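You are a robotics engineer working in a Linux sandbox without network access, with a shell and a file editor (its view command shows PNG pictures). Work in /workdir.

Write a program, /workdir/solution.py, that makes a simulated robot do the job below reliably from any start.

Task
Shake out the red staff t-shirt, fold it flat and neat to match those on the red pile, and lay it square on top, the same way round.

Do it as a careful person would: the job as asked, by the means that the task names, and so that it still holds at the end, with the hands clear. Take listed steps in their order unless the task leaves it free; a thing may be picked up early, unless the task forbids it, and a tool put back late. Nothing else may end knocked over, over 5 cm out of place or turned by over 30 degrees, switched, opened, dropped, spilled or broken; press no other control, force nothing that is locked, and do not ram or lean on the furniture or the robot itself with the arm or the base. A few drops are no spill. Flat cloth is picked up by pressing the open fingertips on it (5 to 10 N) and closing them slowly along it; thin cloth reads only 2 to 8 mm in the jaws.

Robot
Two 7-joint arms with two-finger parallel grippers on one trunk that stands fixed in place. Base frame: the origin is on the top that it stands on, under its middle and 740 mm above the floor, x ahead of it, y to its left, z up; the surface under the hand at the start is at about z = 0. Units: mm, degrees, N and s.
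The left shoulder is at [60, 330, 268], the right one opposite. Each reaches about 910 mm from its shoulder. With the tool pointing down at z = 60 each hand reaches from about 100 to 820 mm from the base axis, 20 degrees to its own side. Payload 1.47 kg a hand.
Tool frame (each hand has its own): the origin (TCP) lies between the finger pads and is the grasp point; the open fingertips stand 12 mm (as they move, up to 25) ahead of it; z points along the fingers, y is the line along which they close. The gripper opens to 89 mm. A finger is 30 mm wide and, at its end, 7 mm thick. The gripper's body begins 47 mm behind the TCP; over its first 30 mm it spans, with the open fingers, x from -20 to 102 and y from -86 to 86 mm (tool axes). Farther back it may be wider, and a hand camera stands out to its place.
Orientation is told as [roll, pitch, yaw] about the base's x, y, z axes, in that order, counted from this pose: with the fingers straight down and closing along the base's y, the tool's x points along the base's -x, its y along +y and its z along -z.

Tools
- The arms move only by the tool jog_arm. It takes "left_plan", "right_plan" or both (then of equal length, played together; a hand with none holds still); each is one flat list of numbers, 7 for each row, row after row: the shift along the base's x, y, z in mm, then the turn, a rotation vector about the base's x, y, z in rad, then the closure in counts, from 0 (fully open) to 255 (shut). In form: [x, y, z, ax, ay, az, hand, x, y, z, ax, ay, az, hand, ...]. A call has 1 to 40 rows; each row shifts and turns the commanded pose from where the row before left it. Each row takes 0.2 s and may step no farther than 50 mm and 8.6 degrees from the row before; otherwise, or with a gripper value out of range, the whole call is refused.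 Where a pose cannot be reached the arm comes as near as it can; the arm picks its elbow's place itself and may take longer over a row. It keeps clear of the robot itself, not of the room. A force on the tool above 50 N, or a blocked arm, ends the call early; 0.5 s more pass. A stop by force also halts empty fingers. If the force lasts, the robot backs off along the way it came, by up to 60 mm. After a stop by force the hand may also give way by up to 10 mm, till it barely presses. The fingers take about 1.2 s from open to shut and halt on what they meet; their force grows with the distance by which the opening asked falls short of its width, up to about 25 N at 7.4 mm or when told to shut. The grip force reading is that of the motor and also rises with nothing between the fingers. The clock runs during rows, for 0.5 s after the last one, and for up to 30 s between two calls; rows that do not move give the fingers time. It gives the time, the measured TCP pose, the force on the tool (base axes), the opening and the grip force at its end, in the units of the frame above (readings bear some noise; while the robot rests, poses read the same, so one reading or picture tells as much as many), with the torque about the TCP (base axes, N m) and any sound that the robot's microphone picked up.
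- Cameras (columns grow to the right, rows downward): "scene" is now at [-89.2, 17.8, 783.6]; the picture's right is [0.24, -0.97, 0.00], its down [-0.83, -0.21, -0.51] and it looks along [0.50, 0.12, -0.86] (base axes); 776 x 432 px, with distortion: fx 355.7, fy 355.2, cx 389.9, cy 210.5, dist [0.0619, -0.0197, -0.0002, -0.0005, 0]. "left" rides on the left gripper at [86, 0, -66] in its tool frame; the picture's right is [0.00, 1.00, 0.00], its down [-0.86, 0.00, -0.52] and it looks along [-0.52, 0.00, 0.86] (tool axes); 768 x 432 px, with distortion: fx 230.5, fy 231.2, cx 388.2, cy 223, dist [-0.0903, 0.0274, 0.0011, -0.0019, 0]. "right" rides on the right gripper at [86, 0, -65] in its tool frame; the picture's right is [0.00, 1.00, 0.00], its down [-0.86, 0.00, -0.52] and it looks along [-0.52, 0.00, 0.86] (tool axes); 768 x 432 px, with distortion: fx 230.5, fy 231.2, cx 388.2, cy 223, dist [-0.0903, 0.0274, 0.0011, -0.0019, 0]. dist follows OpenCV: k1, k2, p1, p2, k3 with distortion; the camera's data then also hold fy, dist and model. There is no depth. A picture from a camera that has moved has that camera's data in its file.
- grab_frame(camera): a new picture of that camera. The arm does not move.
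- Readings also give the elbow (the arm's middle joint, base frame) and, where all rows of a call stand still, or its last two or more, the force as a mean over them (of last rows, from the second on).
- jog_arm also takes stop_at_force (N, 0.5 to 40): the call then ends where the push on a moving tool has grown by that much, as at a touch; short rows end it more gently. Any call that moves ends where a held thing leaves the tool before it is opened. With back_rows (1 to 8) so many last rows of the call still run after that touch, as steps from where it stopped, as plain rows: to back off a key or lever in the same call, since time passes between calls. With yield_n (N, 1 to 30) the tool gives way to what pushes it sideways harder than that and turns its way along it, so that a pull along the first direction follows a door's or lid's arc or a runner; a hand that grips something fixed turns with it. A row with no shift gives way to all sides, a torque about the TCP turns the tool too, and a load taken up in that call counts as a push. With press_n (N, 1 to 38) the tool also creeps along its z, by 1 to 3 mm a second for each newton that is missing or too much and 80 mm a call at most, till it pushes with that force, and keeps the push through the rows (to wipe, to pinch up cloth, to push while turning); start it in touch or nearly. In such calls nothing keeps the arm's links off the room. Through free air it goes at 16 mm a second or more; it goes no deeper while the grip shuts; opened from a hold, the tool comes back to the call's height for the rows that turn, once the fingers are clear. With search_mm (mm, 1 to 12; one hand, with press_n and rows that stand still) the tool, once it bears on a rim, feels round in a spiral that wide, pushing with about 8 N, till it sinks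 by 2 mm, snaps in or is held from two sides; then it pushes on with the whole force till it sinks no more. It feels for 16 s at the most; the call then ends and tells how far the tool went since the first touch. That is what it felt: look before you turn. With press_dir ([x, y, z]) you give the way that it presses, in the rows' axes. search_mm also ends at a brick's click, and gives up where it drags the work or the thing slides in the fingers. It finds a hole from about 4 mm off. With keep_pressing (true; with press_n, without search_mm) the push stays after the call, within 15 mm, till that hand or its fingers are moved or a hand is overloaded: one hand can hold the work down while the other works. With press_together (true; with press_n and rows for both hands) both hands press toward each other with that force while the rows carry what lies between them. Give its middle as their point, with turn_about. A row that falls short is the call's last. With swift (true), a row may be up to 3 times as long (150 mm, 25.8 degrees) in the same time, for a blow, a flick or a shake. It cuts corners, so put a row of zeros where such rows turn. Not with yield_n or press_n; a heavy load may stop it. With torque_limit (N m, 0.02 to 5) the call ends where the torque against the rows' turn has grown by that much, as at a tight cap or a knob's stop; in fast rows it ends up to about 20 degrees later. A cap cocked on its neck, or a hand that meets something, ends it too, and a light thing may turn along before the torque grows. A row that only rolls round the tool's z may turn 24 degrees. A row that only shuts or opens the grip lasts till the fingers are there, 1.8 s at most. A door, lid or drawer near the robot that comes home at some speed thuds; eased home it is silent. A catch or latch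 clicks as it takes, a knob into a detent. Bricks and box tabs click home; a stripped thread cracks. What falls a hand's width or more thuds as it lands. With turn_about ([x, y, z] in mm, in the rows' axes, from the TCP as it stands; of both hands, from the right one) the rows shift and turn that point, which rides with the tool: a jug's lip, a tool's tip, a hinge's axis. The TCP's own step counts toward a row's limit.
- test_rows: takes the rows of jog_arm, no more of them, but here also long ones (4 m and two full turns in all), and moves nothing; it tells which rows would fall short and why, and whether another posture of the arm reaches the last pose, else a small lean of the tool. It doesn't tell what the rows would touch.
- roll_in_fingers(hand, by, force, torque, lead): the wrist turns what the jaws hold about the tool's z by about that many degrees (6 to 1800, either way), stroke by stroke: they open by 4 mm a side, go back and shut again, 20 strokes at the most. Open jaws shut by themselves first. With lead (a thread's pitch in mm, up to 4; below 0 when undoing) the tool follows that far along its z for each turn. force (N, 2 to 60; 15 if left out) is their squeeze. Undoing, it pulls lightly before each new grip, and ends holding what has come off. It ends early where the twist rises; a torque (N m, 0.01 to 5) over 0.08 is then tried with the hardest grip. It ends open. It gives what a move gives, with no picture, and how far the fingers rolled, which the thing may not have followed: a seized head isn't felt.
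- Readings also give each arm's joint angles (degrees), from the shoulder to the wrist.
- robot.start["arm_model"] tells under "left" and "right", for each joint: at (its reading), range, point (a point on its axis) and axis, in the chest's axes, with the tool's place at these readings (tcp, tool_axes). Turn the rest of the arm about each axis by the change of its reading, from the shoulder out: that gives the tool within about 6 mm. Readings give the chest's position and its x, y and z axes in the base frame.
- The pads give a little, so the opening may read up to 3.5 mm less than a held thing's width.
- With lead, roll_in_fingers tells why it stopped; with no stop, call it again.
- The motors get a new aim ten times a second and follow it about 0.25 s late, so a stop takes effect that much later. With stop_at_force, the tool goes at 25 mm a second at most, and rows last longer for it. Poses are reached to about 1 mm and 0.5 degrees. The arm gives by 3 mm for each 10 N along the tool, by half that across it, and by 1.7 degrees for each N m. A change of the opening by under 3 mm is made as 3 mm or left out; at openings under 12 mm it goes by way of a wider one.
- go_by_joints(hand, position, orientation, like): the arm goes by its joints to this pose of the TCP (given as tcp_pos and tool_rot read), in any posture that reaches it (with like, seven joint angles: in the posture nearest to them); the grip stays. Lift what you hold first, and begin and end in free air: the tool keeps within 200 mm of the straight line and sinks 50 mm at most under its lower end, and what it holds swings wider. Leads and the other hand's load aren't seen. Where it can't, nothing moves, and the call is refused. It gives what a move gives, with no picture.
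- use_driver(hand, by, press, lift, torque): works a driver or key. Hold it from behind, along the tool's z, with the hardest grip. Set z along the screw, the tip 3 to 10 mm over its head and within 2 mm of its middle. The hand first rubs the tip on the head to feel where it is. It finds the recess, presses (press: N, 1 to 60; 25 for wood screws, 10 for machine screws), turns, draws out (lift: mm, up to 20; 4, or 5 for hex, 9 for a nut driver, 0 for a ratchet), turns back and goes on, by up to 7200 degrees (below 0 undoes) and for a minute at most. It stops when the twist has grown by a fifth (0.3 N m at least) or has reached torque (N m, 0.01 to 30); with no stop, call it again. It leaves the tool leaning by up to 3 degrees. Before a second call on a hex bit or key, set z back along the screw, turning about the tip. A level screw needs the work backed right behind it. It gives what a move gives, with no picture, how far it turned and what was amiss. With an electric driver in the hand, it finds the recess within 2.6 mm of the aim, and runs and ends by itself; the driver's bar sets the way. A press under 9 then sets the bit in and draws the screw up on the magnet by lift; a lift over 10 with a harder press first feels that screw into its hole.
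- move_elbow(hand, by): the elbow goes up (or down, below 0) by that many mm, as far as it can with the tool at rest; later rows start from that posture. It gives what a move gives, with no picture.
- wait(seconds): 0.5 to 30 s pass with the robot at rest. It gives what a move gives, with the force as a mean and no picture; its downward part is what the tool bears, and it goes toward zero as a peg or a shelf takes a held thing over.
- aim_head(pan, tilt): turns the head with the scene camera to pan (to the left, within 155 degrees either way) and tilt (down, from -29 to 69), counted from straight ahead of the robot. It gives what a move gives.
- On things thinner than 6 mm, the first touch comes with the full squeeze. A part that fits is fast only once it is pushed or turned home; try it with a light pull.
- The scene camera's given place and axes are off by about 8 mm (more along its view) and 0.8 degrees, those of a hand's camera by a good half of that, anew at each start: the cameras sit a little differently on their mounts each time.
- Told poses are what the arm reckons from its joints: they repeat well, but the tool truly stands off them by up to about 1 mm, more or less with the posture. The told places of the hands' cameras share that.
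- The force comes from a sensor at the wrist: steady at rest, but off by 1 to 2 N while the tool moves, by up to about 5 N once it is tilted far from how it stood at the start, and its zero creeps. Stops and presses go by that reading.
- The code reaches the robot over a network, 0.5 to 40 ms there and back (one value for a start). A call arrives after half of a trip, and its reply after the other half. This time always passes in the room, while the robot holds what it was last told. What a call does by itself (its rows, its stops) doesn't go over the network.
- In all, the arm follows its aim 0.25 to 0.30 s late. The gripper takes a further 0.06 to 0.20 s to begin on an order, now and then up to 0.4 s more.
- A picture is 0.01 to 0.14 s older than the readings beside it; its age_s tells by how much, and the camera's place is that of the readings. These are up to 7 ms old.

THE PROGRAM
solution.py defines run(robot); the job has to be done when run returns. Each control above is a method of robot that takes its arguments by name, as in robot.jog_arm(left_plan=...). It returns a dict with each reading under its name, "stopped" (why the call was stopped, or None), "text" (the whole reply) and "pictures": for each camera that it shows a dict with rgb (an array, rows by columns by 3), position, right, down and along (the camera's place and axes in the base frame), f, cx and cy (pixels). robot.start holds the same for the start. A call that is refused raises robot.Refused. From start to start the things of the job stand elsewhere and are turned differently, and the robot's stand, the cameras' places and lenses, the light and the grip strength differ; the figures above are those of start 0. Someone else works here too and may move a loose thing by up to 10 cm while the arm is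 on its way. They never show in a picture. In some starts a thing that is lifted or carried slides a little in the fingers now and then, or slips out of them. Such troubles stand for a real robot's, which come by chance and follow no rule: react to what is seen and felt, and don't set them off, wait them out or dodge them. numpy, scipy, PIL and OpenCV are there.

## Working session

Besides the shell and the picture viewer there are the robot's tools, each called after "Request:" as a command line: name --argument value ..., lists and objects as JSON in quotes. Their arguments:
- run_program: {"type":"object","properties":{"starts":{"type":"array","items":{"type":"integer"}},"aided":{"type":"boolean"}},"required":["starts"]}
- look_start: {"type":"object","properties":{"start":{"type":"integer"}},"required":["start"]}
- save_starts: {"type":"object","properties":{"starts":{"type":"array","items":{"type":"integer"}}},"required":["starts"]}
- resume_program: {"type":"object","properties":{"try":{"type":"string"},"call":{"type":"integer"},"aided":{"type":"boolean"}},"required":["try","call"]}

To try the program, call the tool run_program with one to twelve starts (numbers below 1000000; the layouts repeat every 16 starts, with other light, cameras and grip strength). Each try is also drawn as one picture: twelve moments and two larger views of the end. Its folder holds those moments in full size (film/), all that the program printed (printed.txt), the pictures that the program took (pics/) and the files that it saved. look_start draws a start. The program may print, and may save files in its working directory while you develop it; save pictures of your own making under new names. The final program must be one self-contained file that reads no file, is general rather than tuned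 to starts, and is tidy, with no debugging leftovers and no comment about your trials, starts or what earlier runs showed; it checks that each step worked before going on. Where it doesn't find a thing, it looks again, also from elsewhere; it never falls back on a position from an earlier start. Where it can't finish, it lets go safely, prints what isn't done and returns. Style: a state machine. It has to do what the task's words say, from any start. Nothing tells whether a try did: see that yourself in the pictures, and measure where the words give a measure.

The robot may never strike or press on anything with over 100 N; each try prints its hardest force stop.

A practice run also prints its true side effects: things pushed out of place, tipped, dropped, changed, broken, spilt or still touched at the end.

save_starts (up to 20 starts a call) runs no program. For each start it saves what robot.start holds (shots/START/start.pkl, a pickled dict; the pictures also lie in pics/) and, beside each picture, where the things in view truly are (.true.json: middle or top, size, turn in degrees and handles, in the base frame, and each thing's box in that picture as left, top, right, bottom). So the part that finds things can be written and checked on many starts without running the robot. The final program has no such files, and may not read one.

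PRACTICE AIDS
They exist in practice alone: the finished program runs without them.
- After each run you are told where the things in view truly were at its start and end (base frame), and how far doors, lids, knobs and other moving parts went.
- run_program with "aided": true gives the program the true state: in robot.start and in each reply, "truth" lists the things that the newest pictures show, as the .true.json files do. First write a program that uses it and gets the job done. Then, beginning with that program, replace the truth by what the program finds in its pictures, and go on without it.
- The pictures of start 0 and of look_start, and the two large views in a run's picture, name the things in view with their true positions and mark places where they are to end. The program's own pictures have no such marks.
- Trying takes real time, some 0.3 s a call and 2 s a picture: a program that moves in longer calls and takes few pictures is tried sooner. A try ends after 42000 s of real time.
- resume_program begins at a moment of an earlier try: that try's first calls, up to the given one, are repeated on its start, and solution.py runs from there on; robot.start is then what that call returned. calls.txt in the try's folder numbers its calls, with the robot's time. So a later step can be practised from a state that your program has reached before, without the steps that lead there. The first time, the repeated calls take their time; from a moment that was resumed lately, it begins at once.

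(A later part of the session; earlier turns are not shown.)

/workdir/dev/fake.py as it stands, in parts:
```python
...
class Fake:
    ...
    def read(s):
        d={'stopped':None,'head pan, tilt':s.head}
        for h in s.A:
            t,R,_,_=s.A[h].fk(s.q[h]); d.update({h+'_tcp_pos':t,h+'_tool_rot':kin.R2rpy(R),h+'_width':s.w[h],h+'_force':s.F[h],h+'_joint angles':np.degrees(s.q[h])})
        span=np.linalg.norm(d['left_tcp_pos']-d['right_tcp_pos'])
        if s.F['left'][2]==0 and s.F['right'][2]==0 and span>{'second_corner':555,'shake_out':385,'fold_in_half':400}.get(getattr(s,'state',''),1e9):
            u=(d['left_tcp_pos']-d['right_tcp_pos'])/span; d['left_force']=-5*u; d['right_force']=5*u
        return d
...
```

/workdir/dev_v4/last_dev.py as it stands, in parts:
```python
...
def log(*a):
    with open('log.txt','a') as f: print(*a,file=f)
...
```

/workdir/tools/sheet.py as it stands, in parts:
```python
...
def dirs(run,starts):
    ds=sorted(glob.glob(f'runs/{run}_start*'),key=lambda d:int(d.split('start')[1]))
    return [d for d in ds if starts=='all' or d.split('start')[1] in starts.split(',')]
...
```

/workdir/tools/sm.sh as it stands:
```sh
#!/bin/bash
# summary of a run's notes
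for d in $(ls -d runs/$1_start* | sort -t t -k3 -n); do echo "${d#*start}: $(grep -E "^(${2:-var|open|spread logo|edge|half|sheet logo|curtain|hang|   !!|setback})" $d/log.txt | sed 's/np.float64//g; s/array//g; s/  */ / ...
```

Request:
run_program --starts '[200,201,202,203,204,205,206,207,208,209,210,211]'

```text
start 200: the program ran to its end; ended at 205 s after 116 calls; force stops 0; side effects: none; picture: runs/029_start200/film.png
truly, at the start (base frame, mm): red staff t-shirt middle [327.0, 61.0, 46.0], its own corners (two of the hem, then the upper outer ends) [[332.0, -46.0, 2.0], [334.0, -10.0, 1.0], [406.0, -8.0, 30.0], [393.0, -14.0, 4.0]], the middle of its top edge [321.0, 122.0, 80.0], 12% lying open; folded staff t-shirt middle [538.0, -194.0, 29.0], turned 136.0 degrees; folded staff t-shirt middle [537.0, -201.0, 9.0], turned 134.0 degrees
truly, at the end (base frame, mm): red staff t-shirt middle [554.0, -176.0, 52.0], its own corners (two of the hem, then the upper outer ends) [[495.0, -271.0, 41.0], [407.0, -226.0, 41.0], [528.0, -242.0, 50.0], [495.0, -208.0, 41.0]], the middle of its top edge [427.0, -310.0, 41.0], 30% lying open; laundry basket middle [286.0, -463.0, 45.0], turned 135.0 degrees
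The shirt lies folded on the pile.

start 201: the program ran to its end; ended at 216 s after 116 calls; force stops 0; side effects: none; picture: runs/029_start201/film.png
truly, at the start (base frame, mm): red staff t-shirt middle [287.0, 7.0, 46.0], its own corners (two of the hem, then the upper outer ends) [[311.0, -97.0, 2.0], [307.0, -61.0, 1.0], [377.0, -46.0, 30.0], [365.0, -55.0, 4.0]], the middle of its top edge [270.0, 67.0, 80.0], 12% lying open; folded staff t-shirt middle [468.0, -265.0, 29.0], turned 136.0 degrees; folded staff t-shirt middle [467.0, -272.0, 9.0], turned 134.0 degrees
truly, at the end (base frame, mm): red staff t-shirt middle [483.0, -244.0, 51.0], its own corners (two of the hem, then the upper outer ends) [[423.0, -341.0, 41.0], [356.0, -272.0, 44.0], [452.0, -314.0, 48.0], [417.0, -264.0, 40.0]], the middle of its top edge [366.0, -386.0, 41.0], 30% lying open; laundry basket middle [216.0, -534.0, 45.0], turned 135.0 degrees; folded staff t-shirt middle [468.0, -265.0, 29.0], turned 136.0 degrees; folded staff t-shirt middle [467.0, -272.0, 9.0], turned 134.0 degrees
The shirt lies folded on the pile.

start 202: the program ran to its end; ended at 216 s after 121 calls; force stops 0; side effects: none; picture: runs/029_start202/film.png
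truly, at the start (base frame, mm): red staff t-shirt middle [352.0, 38.0, 46.0], its own corners (two of the hem, then the upper outer ends) [[388.0, -63.0, 2.0], [379.0, -27.0, 1.0], [447.0, -5.0, 30.0], [436.0, -14.0, 4.0]], the middle of its top edge [328.0, 96.0, 79.0], 12% lying open; folded staff t-shirt middle [503.0, -229.0, 29.0], turned 136.0 degrees; folded staff t-shirt middle [502.0, -236.0, 9.0], turned 134.0 degrees; laundry basket middle [251.0, -499.0, 45.0], turned 135.0 degrees
truly, at the end (base frame, mm): red staff t-shirt middle [514.0, -215.0, 50.0], its own corners (two of the hem, then the upper outer ends) [[451.0, -328.0, 41.0], [363.0, -278.0, 51.0], [494.0, -281.0, 57.0], [442.0, -230.0, 40.0]], the middle of its top edge [383.0, -346.0, 41.0], 30% lying open; laundry basket middle [251.0, -499.0, 45.0], turned 135.0 degrees; folded staff t-shirt middle [503.0, -229.0, 29.0], turned 136.0 degrees
The shirt lies folded on the pile.

start 203: the program ran to its end; ended at 210 s after 120 calls; force stops 0; side effects: none; picture: runs/029_start203/film.png
truly, at the start (base frame, mm): red staff t-shirt middle [322.0, 81.0, 46.0], its own corners (two of the hem, then the upper outer ends) [[350.0, -23.0, 2.0], [344.0, 14.0, 1.0], [414.0, 30.0, 30.0], [402.0, 22.0, 4.0]], the middle of its top edge [303.0, 139.0, 80.0], 12% lying open; folded staff t-shirt middle [538.0, -194.0, 29.0], turned 136.0 degrees; folded staff t-shirt middle [537.0, -201.0, 9.0], turned 134.0 degrees
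truly, at the end (base frame, mm): red staff t-shirt middle [555.0, -176.0, 50.0], its own corners (two of the hem, then the upper outer ends) [[487.0, -275.0, 41.0], [403.0, -233.0, 41.0], [523.0, -243.0, 51.0], [489.0, -166.0, 40.0]], the middle of its top edge [437.0, -317.0, 41.0], 30% lying open; laundry basket middle [286.0, -463.0, 45.0], turned 135.0 degrees
The shirt lies folded on the pile.

start 204: the program ran to its end; ended at 209 s after 120 calls; force stops 0; side effects: none; picture: runs/029_start204/film.png
truly, at the start (base frame, mm): red staff t-shirt middle [375.0, 44.0, 46.0], its own corners (two of the hem, then the upper outer ends) [[430.0, -48.0, 2.0], [415.0, -14.0, 1.0], [477.0, 21.0, 30.0], [469.0, 9.0, 4.0]], the middle of its top edge [341.0, 95.0, 80.0], 12% lying open; folded staff t-shirt middle [574.0, -229.0, 29.0], turned 136.0 degrees; folded staff t-shirt middle [573.0, -236.0, 9.0], turned 134.0 degrees
truly, at the end (base frame, mm): red staff t-shirt middle [593.0, -214.0, 51.0], its own corners (two of the hem, then the upper outer ends) [[527.0, -313.0, 45.0], [449.0, -263.0, 48.0], [564.0, -285.0, 57.0], [531.0, -226.0, 40.0]], the middle of its top edge [483.0, -355.0, 41.0], 29% lying open; laundry basket middle [322.0, -499.0, 45.0], turned 135.0 degrees
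The shirt lies folded on the pile.

start 205: the program ran to its end; ended at 223 s after 123 calls; force stops 0; side effects: none; picture: runs/029_start205/film.png
truly, at the start (base frame, mm): red staff t-shirt middle [283.0, 5.0, 46.0], its own corners (two of the hem, then the upper outer ends) [[307.0, -100.0, 2.0], [303.0, -64.0, 1.0], [373.0, -49.0, 30.0], [361.0, -58.0, 4.0]], the middle of its top edge [266.0, 64.0, 80.0], 12% lying open; folded staff t-shirt middle [467.0, -265.0, 29.0], turned 136.0 degrees; folded staff t-shirt middle [467.0, -272.0, 9.0], turned 134.0 degrees; laundry basket middle [216.0, -534.0, 45.0], turned 135.0 degrees
truly, at the end (base frame, mm): red staff t-shirt middle [477.0, -238.0, 53.0], its own corners (two of the hem, then the upper outer ends) [[396.0, -281.0, 49.0], [307.0, -266.0, 49.0], [361.0, -212.0, 48.0], [402.0, -292.0, 40.0]], the middle of its top edge [355.0, -368.0, 41.0], 29% lying open; laundry basket middle [216.0, -534.0, 45.0], turned 135.0 degrees; folded staff t-shirt middle [468.0, -265.0, 29.0], turned 136.0 degrees; folded staff t-shirt middle [467.0, -272.0, 9.0], turned 134.0 degrees
The shirt lies folded on the pile.

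start 206: the program ran to its end; ended at 211 s after 117 calls; force stops 0; side effects: none; picture: runs/029_start206/film.png
truly, at the start (base frame, mm): red staff t-shirt middle [348.0, 88.0, 46.0], its own corners (two of the hem, then the upper outer ends) [[379.0, -15.0, 2.0], [372.0, 21.0, 1.0], [441.0, 41.0, 30.0], [430.0, 32.0, 4.0]], the middle of its top edge [327.0, 146.0, 81.0], 12% lying open; folded staff t-shirt middle [538.0, -194.0, 29.0], turned 136.0 degrees; folded staff t-shirt middle [537.0, -201.0, 9.0], turned 134.0 degrees; laundry basket middle [286.0, -463.0, 45.0], turned 135.0 degrees
truly, at the end (base frame, mm): red staff t-shirt middle [546.0, -178.0, 51.0], its own corners (two of the hem, then the upper outer ends) [[479.0, -293.0, 41.0], [413.0, -233.0, 43.0], [524.0, -257.0, 48.0], [474.0, -173.0, 40.0]], the middle of its top edge [434.0, -313.0, 41.0], 29% lying open; laundry basket middle [286.0, -463.0, 45.0], turned 135.0 degrees
The shirt lies folded on the pile.

start 207: the program ran to its end; ended at 207 s after 115 calls; force stops 0; side effects: none; picture: runs/029_start207/film.png
truly, at the start (base frame, mm): red staff t-shirt middle [334.0, 57.0, 46.0], its own corners (two of the hem, then the upper outer ends) [[352.0, -49.0, 2.0], [350.0, -12.0, 1.0], [421.0, -1.0, 30.0], [408.0, -9.0, 4.0]], the middle of its top edge [320.0, 117.0, 80.0], 12% lying open; folded staff t-shirt middle [538.0, -194.0, 29.0], turned 136.0 degrees; folded staff t-shirt middle [537.0, -201.0, 9.0], turned 134.0 degrees
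truly, at the end (base frame, mm): red staff t-shirt middle [546.0, -178.0, 53.0], its own corners (two of the hem, then the upper outer ends) [[490.0, -322.0, 42.0], [419.0, -213.0, 56.0], [511.0, -215.0, 44.0], [509.0, -184.0, 48.0]], the middle of its top edge [413.0, -277.0, 41.0], 28% lying open; laundry basket middle [286.0, -463.0, 45.0], turned 135.0 degrees
The shirt lies folded on the pile.

start 208: the program ran to its end; ended at 565 s after 309 calls; force stops 0; side effects: none; picture: runs/029_start208/film.png
truly, at the start (base frame, mm): red staff t-shirt middle [350.0, 86.0, 46.0], its own corners (two of the hem, then the upper outer ends) [[355.0, -20.0, 2.0], [357.0, 16.0, 1.0], [428.0, 18.0, 30.0], [416.0, 12.0, 4.0]], the middle of its top edge [343.0, 148.0, 80.0], 12% lying open; folded staff t-shirt middle [538.0, -194.0, 29.0], turned 136.0 degrees; folded staff t-shirt middle [537.0, -201.0, 9.0], turned 134.0 degrees; laundry basket middle [286.0, -463.0, 45.0], turned 135.0 degrees
truly, at the end (base frame, mm): red staff t-shirt middle [554.0, -172.0, 52.0], its own corners (two of the hem, then the upper outer ends) [[484.0, -264.0, 41.0], [395.0, -224.0, 41.0], [495.0, -238.0, 58.0], [486.0, -162.0, 40.0]], the middle of its top edge [451.0, -320.0, 41.0], 29% lying open; laundry basket middle [286.0, -463.0, 45.0], turned 135.0 degrees
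fold_in_half: the flat shirt could not be pinched
inspect: the folded shirt is not square
The shirt lies folded on the pile.

start 209: the program ran to its end; ended at 216 s after 120 calls; force stops 0; side effects: none; picture: runs/029_start209/film.png
truly, at the start (base frame, mm): red staff t-shirt middle [433.0, 37.0, 46.0], its own corners (two of the hem, then the upper outer ends) [[473.0, -62.0, 2.0], [463.0, -27.0, 1.0], [530.0, -2.0, 30.0], [519.0, -12.0, 4.0]], the middle of its top edge [406.0, 94.0, 79.0], 12% lying open; folded staff t-shirt middle [574.0, -229.0, 29.0], turned 136.0 degrees; folded staff t-shirt middle [573.0, -236.0, 9.0], turned 134.0 degrees
truly, at the end (base frame, mm): red staff t-shirt middle [587.0, -207.0, 54.0], its own corners (two of the hem, then the upper outer ends) [[511.0, -302.0, 41.0], [468.0, -247.0, 45.0], [547.0, -296.0, 54.0], [531.0, -194.0, 40.0]], the middle of its top edge [488.0, -358.0, 41.0], 27% lying open; laundry basket middle [322.0, -499.0, 45.0], turned 135.0 degrees
The shirt lies folded on the pile.

start 210: the program ran to its end; ended at 212 s after 118 calls; force stops 0; side effects: none; picture: runs/029_start210/film.png
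truly, at the start (base frame, mm): red staff t-shirt middle [337.0, 6.0, 46.0], its own corners (two of the hem, then the upper outer ends) [[350.0, -101.0, 2.0], [349.0, -64.0, 1.0], [420.0, -58.0, 30.0], [408.0, -65.0, 4.0]], the middle of its top edge [327.0, 66.0, 80.0], 12% lying open; folded staff t-shirt middle [538.0, -265.0, 29.0], turned 136.0 degrees; folded staff t-shirt middle [537.0, -272.0, 9.0], turned 134.0 degrees
truly, at the end (base frame, mm): red staff t-shirt middle [554.0, -246.0, 52.0], its own corners (two of the hem, then the upper outer ends) [[466.0, -259.0, 44.0], [397.0, -277.0, 44.0], [565.0, -287.0, 58.0], [456.0, -303.0, 40.0]], the middle of its top edge [402.0, -364.0, 41.0], 29% lying open; laundry basket middle [286.0, -534.0, 45.0], turned 135.0 degrees; folded staff t-shirt middle [538.0, -264.0, 29.0], turned 136.0 degrees
The shirt lies folded on the pile.

start 211: the program ran to its end; ended at 215 s after 119 calls; force stops 0; side effects: none; picture: runs/029_start211/film.png
truly, at the start (base frame, mm): red staff t-shirt middle [275.0, 6.0, 46.0], its own corners (two of the hem, then the upper outer ends) [[284.0, -100.0, 2.0], [285.0, -64.0, 1.0], [356.0, -60.0, 30.0], [343.0, -67.0, 4.0]], the middle of its top edge [268.0, 68.0, 80.0], 12% lying open; folded staff t-shirt middle [468.0, -265.0, 29.0], turned 136.0 degrees; folded staff t-shirt middle [467.0, -272.0, 9.0], turned 134.0 degrees
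truly, at the end (base frame, mm): red staff t-shirt middle [483.0, -246.0, 50.0], its own corners (two of the hem, then the upper outer ends) [[428.0, -328.0, 42.0], [329.0, -294.0, 48.0], [441.0, -303.0, 55.0], [409.0, -252.0, 40.0]], the middle of its top edge [361.0, -389.0, 41.0], 31% lying open; laundry basket middle [216.0, -534.0, 45.0], turned 135.0 degrees; folded staff t-shirt middle [468.0, -264.0, 29.0], turned 136.0 degrees; folded staff t-shirt middle [467.0, -272.0, 9.0], turned 134.0 degrees
The shirt lies folded on the pile.
```

```bash
cd /workdir; tools/sm.sh 029 "hang|tip|first width|curtain|open|setback|   !!" | cut -c1-700; tools/sm.sh 029 "spread logo|edge|half|sheet logo|packet" | cut -c1-500; python tools/sheet.py viz/c.png 6 60 0.8 230,200,10 029 all inspect:right:-2
```

```text
200: hang 551;tip (([304., 155., 5.]), -77, 105);first width 3.5;curtain 561 d358);tip (([226., 20., 5.]), -15, 107);open 436 1.0 True;
201: hang 533;tip (([262., 140., 5.]), -72, 115);first width 3.5;curtain 543 d338);tip (([226., 20., 5.]), -16, 113);open 406 1.0 True;
202: hang 536;tip (([289., 145., 5.]), -73, 117);first width 4.4;curtain 586 d345);tip (([228., 28., 5.]), -13, 115);open 446 1.0 True;
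203: hang 539;tip (([284., 153., 5.]), -69, 117);first width 4.4;curtain 589 d326);tip (([223., 37., 5.]), -14, 119);open 416 1.0 True;
204: hang 548;tip (([282., 159., 5.]), -63, 123);first width 4.3;curtain 578 d359);tip (([243., 31., 5.]), -17, 100);open 416 1.0 True;
205: hang 542;tip (([306., 138., 5.]), -91, 95);hang 545;tip (([309., 133., 5.]), -80, 116);first width 4.0;curtain 555 d336);tip (([232., 27., 5.]), -19, 101);open 396 1.0 True;
206: hang 536;tip (([293., 136., 5.]), -63, 129);first width 4.0;curtain 566 d353);tip (([227., 32., 5.]), -15, 102);open 426 1.0 True;
207: hang 539;tip (([229., 145., 5.]), -63, 131);first width 3.9;curtain 549 d333);tip (([228., 14., 5.]), -14, 112);open 396 1.0 True;
208: hang 518;tip (([232., 176., 5.]), -67, 118);first width 3.2;curtain 568 d316);tip (([222., 43., 5.]), -23, 134);open 396 1.0 True;setback the flat shirt could not be pinched;hang 740;tip (([273., 164., 5.]), -73, 102);hang 740;tip (([265., 170., 5.]), -76, 97);hang 716;tip (([189., 130., 5.]), -58, 108);first width 4.5;curtain 706 d453);tip (([196., 25., 5.]), -36, 109);open 506 0.97 False;curtain 506 d518);tip (([313., 159., 5.]), -51, 121);open 426 0.95 True;setback the folded shirt is not square;hang 722;tip (([299., 82., 5.]), -62, 132);first width 4.8;curtain 672 d336);tip (([221., 47., 5.]), -25, 118);open 366 0.99 True;
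209: hang 536;tip (([305., 162., 5.]), -70, 120);first width 3.7;curtain 566 d375);tip (([252., 28., 5.]), -19, 99);open 416 1.0 True;
210: hang 533;tip (([285., 150., 5.]), -72, 113);first width 3.1;curtain 543 d340);tip (([238., 22., 5.]), -16, 101);open 396 1.0 True;
211: hang 527;tip (([304., 168., 5.]), -75, 118);first width 3.7;curtain 557 d390);tip (([261., 38., 5.]), -10, 111);open 456 1.0 True;
200: spread logo 38 132;edge 224;half 214;sheet logo -67 120 ends -184 144;packet [-4. 1.] -4 22 overhang 12 logo [4. 5.];
201: spread logo 55 137;edge 222;half 221;sheet logo -63 122 ends -180 144;packet [-10. 4.] 4 19 overhang 13 logo [1. 4.];
202: spread logo 46 135;edge 224;half 218;sheet logo -72 116 ends -185 150;packet [-4. 4.] 9 17 overhang 13 logo [4. 5.];
203: spread logo 48 121;edge 225;half 222;sheet logo -74 115 ends -186 146;packet [-12. -1.] 16 19 overhang 20 logo [-1. 3.];
204: spread logo 41 135;edge 232;half 221;sheet logo -73 118 ends -184 144;packet [-14. 2.] 7 12 overhang 18 logo [-2. -1.];
205: spread logo 32 166;edge 181;half 201;sheet logo -71 124 ends -180 139;packet [-8. 11.] 8 10 overhang 16 logo [ 0. -4.];
206: spread logo 55 130;edge 224;half 217;sheet logo -72 115 ends -190 148;packet [-2. 7.] 6 10 overhang 12 logo [9. 2.];
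207: spread logo 77 107;edge 221;half 220;sheet logo -57 118 ends -180 145;packet [0. 2.] -5 26 overhang 15 logo [17. -3.];
208: spread logo 49 71;edge 249;spread logo 39 160;edge 146;half 175;sheet logo -67 119 ends -180 138;spread logo 41 125;edge 193;half 210;sheet logo -72 123 ends -180 140;packet [-12. 8.] 3 14 overhang 16 logo [-4. -2.];
209: spread logo 72 123;edge 229;half 214;sheet logo -74 116 ends -182 140;packet [-5. 5.] -4 0 overhang 6 logo [-3. -0.];
210: spread logo 22 177;edge 176;half 211;sheet logo -73 110 ends -185 151;packet [-4. 3.] 23 4 overhang 16 logo [4. 0.];
211: spread logo 57 127;edge 232;half 215;sheet logo -66 118 ends -184 151;packet [-12. 4.] 23 20 overhang 23 logo [6. 3.];
(738, 1926, 3)
```

View /workdir/viz/c.png

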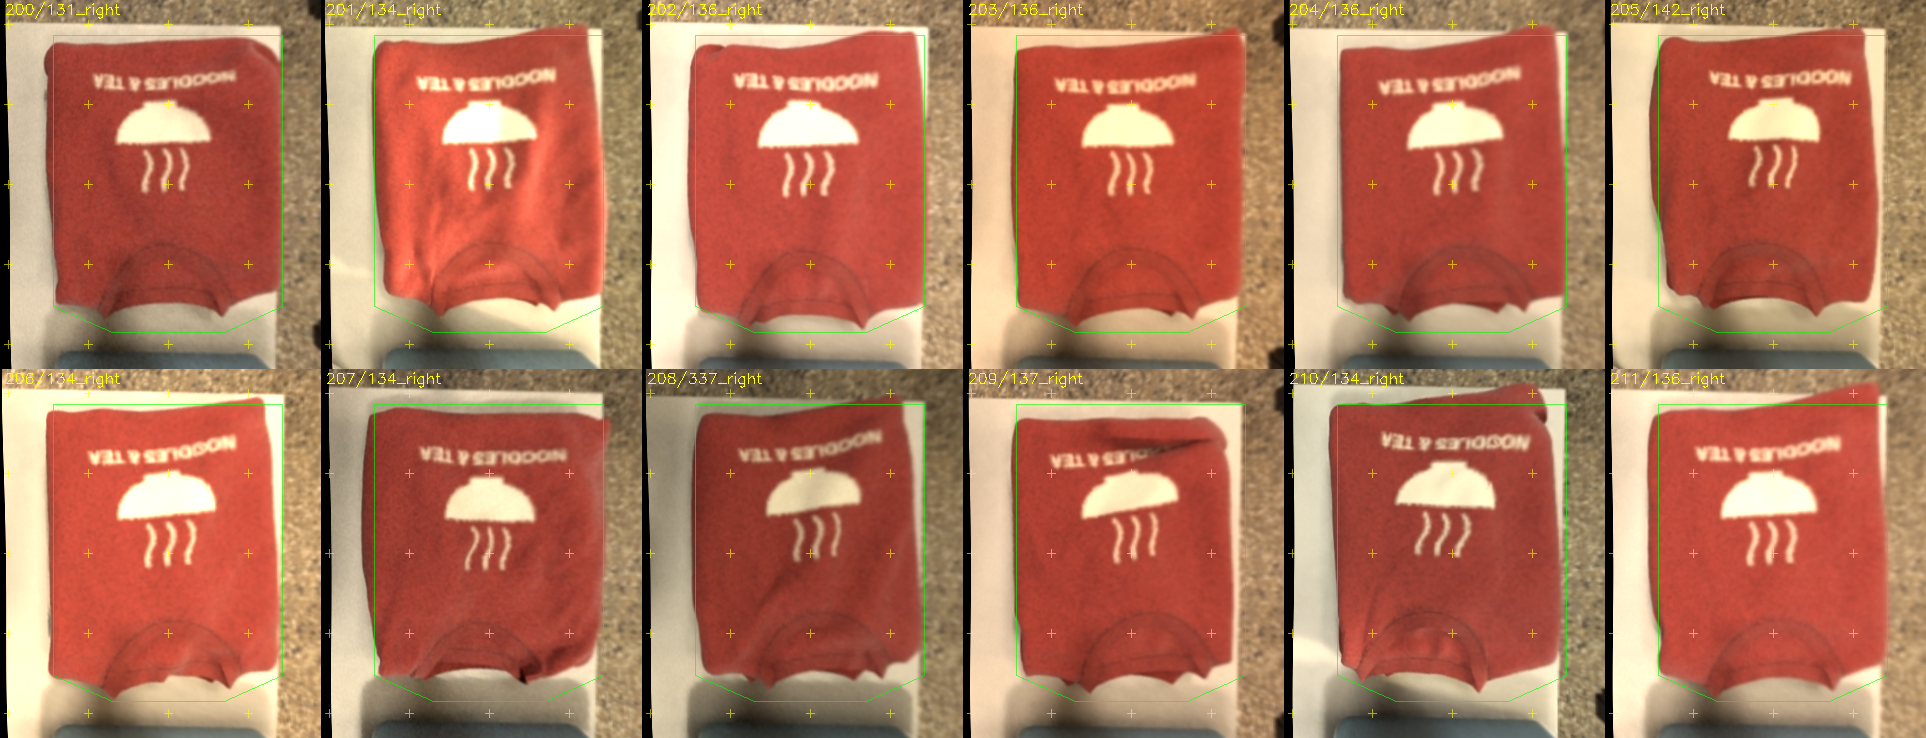

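```bash
cd /workdir && python tools/sheet.py viz/a.png 6 39 0.55 280,290,130 029 all fold_in_half:right:0; python tools/sheet.py viz/b.png 6 45 0.55 240,290,110 029 all fold_sides:right:0; python - <<'E'
import cv2,numpy as np
a=cv2.imread('/workdir/viz/a.png'); b=cv2.imread('/workdir/viz/b.png'); cv2.imwrite('/workdir/viz/a.png',np.vstack([a,b]))
E
grep -n -A16 "== fold_in_half" runs/029_start208/log.txt | grep -v "    q" | head -16 | cut -c1-200
```

```text
(618, 1920, 3)
(530, 1920, 3)
143:== fold_in_half
144-go_ t=124.1 L[299, 166, 235][0, 0, 136] F[0.2, -0.1, 0.3] w54.0 R[790, -1, 192][37, -21, -41] F[-0.7, 0.1, -0.3] w54.5 
146-go_ t=126.0 L[300, 166, 235][0, 0, 136] F[0.1, -0.1, 0.3] w54.0 R[482, -130, 299][0, 0, -44] F[-0.3, 0.0, 0.1] w54.5 
148-  pic right
149-spread logo 49 71
150-  pic left
151-edge 249
152-jog t=128.4 L[401, 53, 28][0, 0, 137] F[-0.1, -0.3, 0.5] w50.8 R[672, -205, 63][0, 0, -43] F[-0.1, 0.0, 0.3] w50.5 
154-jog t=129.7 L[401, 53, 24][0, 0, 137] F[-0.4, 0.2, 6.8] w51.2 R[672, -205, 59][0, 0, -43] F[-0.3, 0.9, 4.4] w50.5 
156-jog t=132.9 L[402, 52, 26][0, 0, 137] F[-0.1, 0.4, 6.3] w3.5 R[672, -205, 60][0, 0, -43] F[0.1, 0.0, 5.8] w0.0 
158-jog t=135.9 L[401, 53, 124][0, 0, 137] F[0.2, -0.4, 0.4] w50.0 R[671, -205, 156][0, 0, -43] F[-0.3, 0.2, -0.7] w50.5 
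--
367:== fold_in_half
368-go_ t=306.4 L[300, 166, 235][0, 0, 136] F[-0.1, -0.5, 0.2] w54.5 R[799, -13, 192][41, -23, -42] F[-0.8, 0.1, -0.2] w54.5 
370-go_ t=308.5 L[300, 166, 235][0, 0, 136] F[0.0, -0.5, 0.1] w54.5 R[481, -130, 300][0, 0, -44] F[-0.2, 0.1, -0.2] w54.5 
372-  pic right
```

View /workdir/viz/a.png

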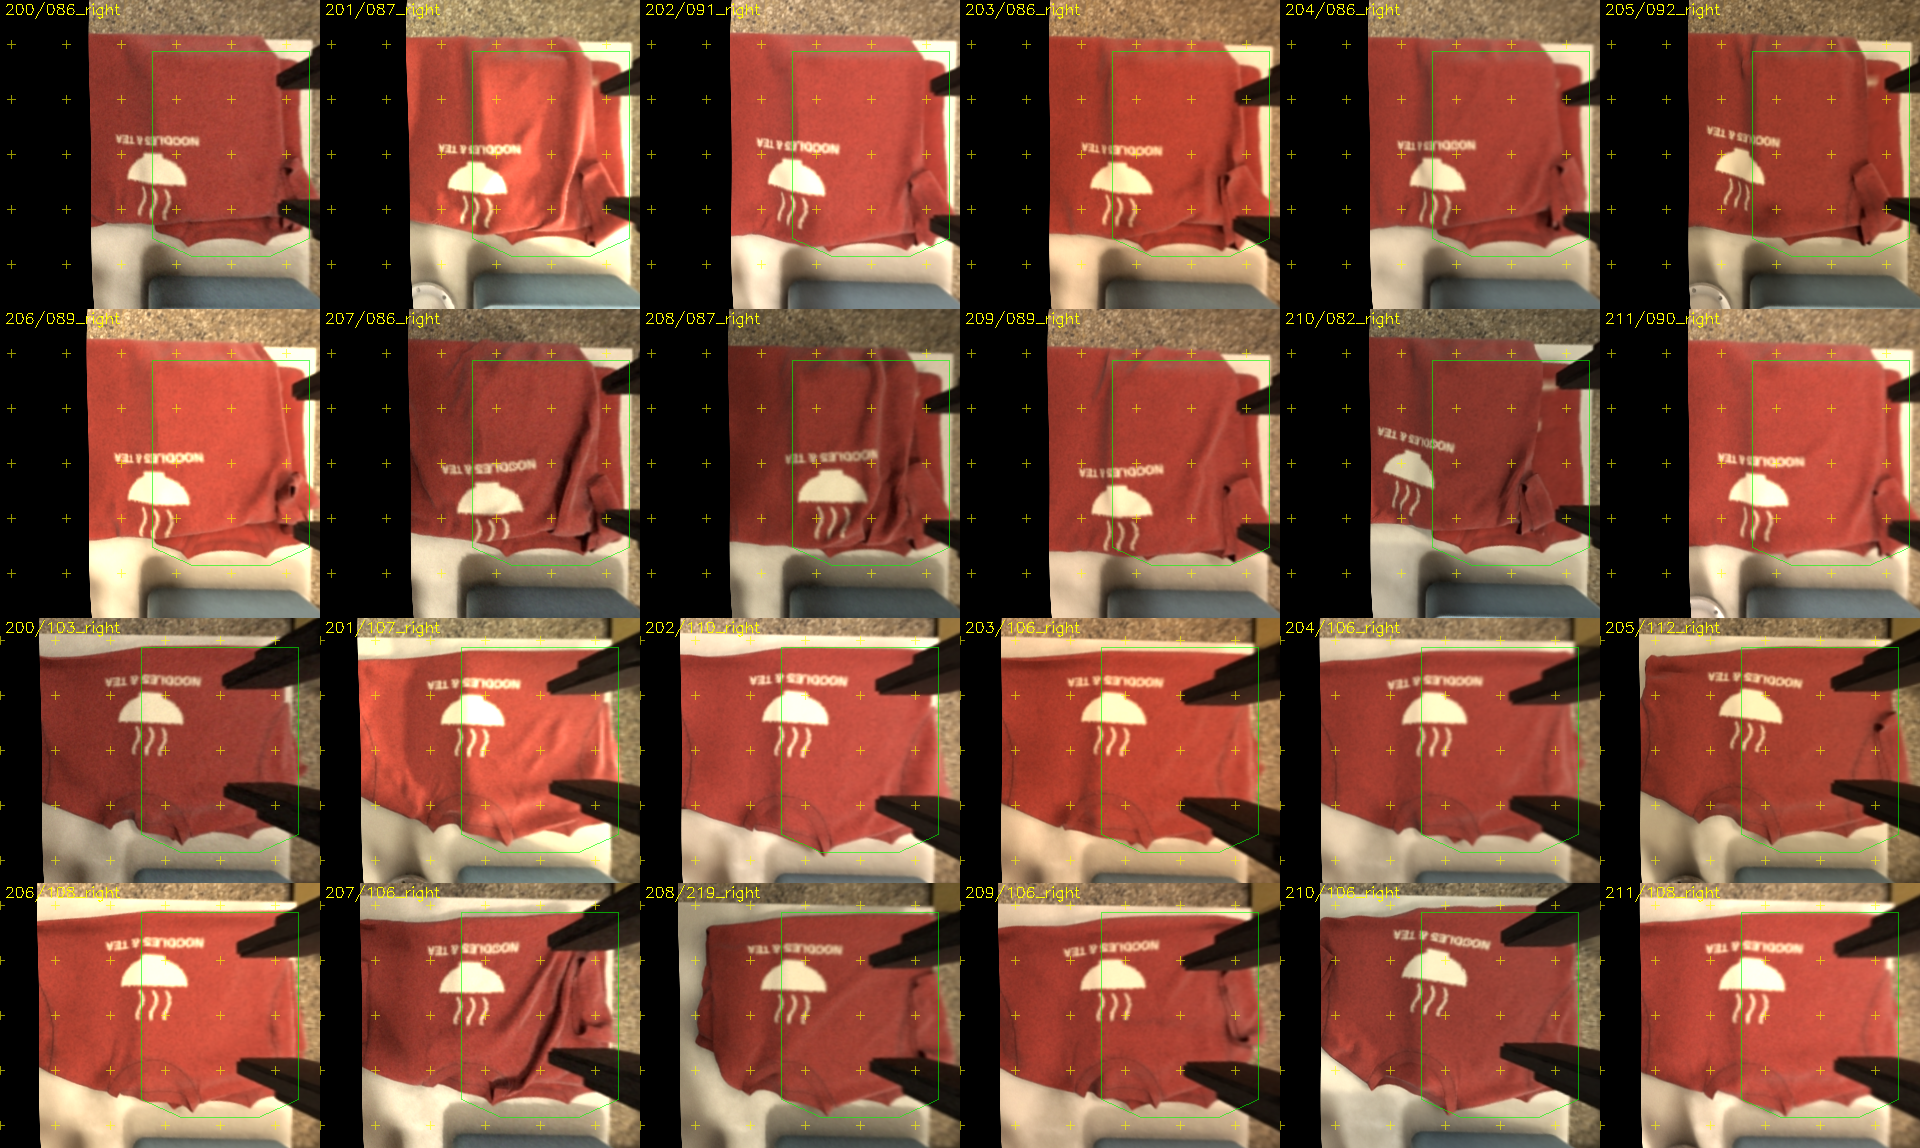

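```bash
cd /workdir && cat > dev/t9.py <<'E'
import sys; sys.path[:0]=['/workdir/tools','/workdir/dev']
from sheet import *
for run in sys.argv[2:]:
  for d in dirs(run,'all'):
    L=open(d+'/log.txt').read()
    if '== '+sys.argv[1] not in L: continue
    S=L.split('== '+sys.argv[1])[1].split('==')[0]; o=[]
    for m in re.finditer(r'jog t=\S+ L(\[.*?\])\[.*?\] F(\[.*?\]) w(\S+) R(\[.*?\])\[.*?\] F(\[.*?\]) w(\S+)',S):
        l,fl,wl,r,fr,wr=[np.array(eval(x),float) for x in m.groups()]; u=(l-r)/np.linalg.norm(l-r)
        if min(l[2],r[2])>380: o.append('%d:%.1f/%.1f'%(np.linalg.norm(l-r),-fl@u,fr@u))
    print(d[5:],*o,'w',wl,wr)
E
python dev/t9.py shake_out 029; python tools/sheet.py viz/a.png 6 raw 0.9 220,0,570,432 029 all shake_out:scene:0
```

```text
029_start200 358:0.7/-0.5 368:0.7/-0.0 379:1.1/0.1 388:1.1/0.5 398:1.5/0.8 408:1.6/1.2 418:2.4/1.5 427:2.9/2.3 436:4.0/3.1 437:3.5/3.2 w 3.8 3.8
029_start201 358:1.5/-0.5 368:1.7/-0.3 378:2.4/-0.1 388:3.0/0.4 397:3.1/1.2 407:3.8/1.9 407:3.6/1.7 w 3.5 3.8
029_start202 358:0.7/-0.0 367:0.4/-0.3 378:0.5/-0.2 388:0.3/0.1 397:0.8/0.2 407:1.3/0.7 418:1.1/0.8 427:1.8/1.8 436:2.8/2.2 445:3.4/3.2 446:3.5/3.1 w 4.4 4.8
029_start203 359:0.2/0.4 369:0.6/0.0 379:0.6/0.3 388:0.8/0.6 398:1.6/1.1 408:2.2/1.7 417:3.0/2.8 418:2.3/1.9 w 4.4 4.1
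029_start204 360:0.5/0.2 369:0.6/0.3 379:0.7/0.4 389:1.0/0.8 399:1.3/1.3 408:1.9/1.7 417:2.5/3.0 419:2.7/2.5 w 4.0 4.0
029_start205 360:0.2/0.8 368:0.4/1.3 378:1.4/1.3 389:1.8/2.1 399:2.6/2.9 398:2.6/2.7 w 4.0 4.4
029_start206 360:0.8/-0.1 370:0.6/0.2 380:0.7/0.4 390:0.8/0.6 399:1.7/1.2 409:2.0/1.9 417:2.9/2.3 428:3.3/3.4 428:3.5/3.1 w 4.0 4.0
029_start207 358:0.8/1.4 369:1.2/1.7 379:1.1/2.1 387:2.0/2.9 397:2.6/3.4 397:2.1/3.2 w 3.9 3.6
029_start208 357:0.7/0.5 367:0.9/0.9 376:1.5/1.3 386:2.0/1.9 396:2.9/2.8 395:2.7/2.5 w 3.2 5.2
029_start209 359:0.4/1.0 369:0.4/1.2 378:0.6/1.3 388:0.8/1.6 398:1.1/1.9 407:1.6/2.1 417:2.4/3.1 417:2.3/3.1 w 3.7 4.3
029_start210 358:1.1/0.5 367:1.7/1.0 377:2.3/1.6 387:2.8/2.2 396:3.4/3.1 397:3.2/2.4 w 3.1 4.0
029_start211 357:-0.6/0.4 367:-0.5/0.8 377:-0.3/0.9 386:-0.3/0.8 397:0.1/1.3 407:0.4/1.4 416:0.8/1.7 426:1.2/2.3 435:1.7/2.6 445:2.0/3.0 455:3.0/4.2 455:2.6/3.8 w 3.1 4.8
(778, 1890, 3)
```

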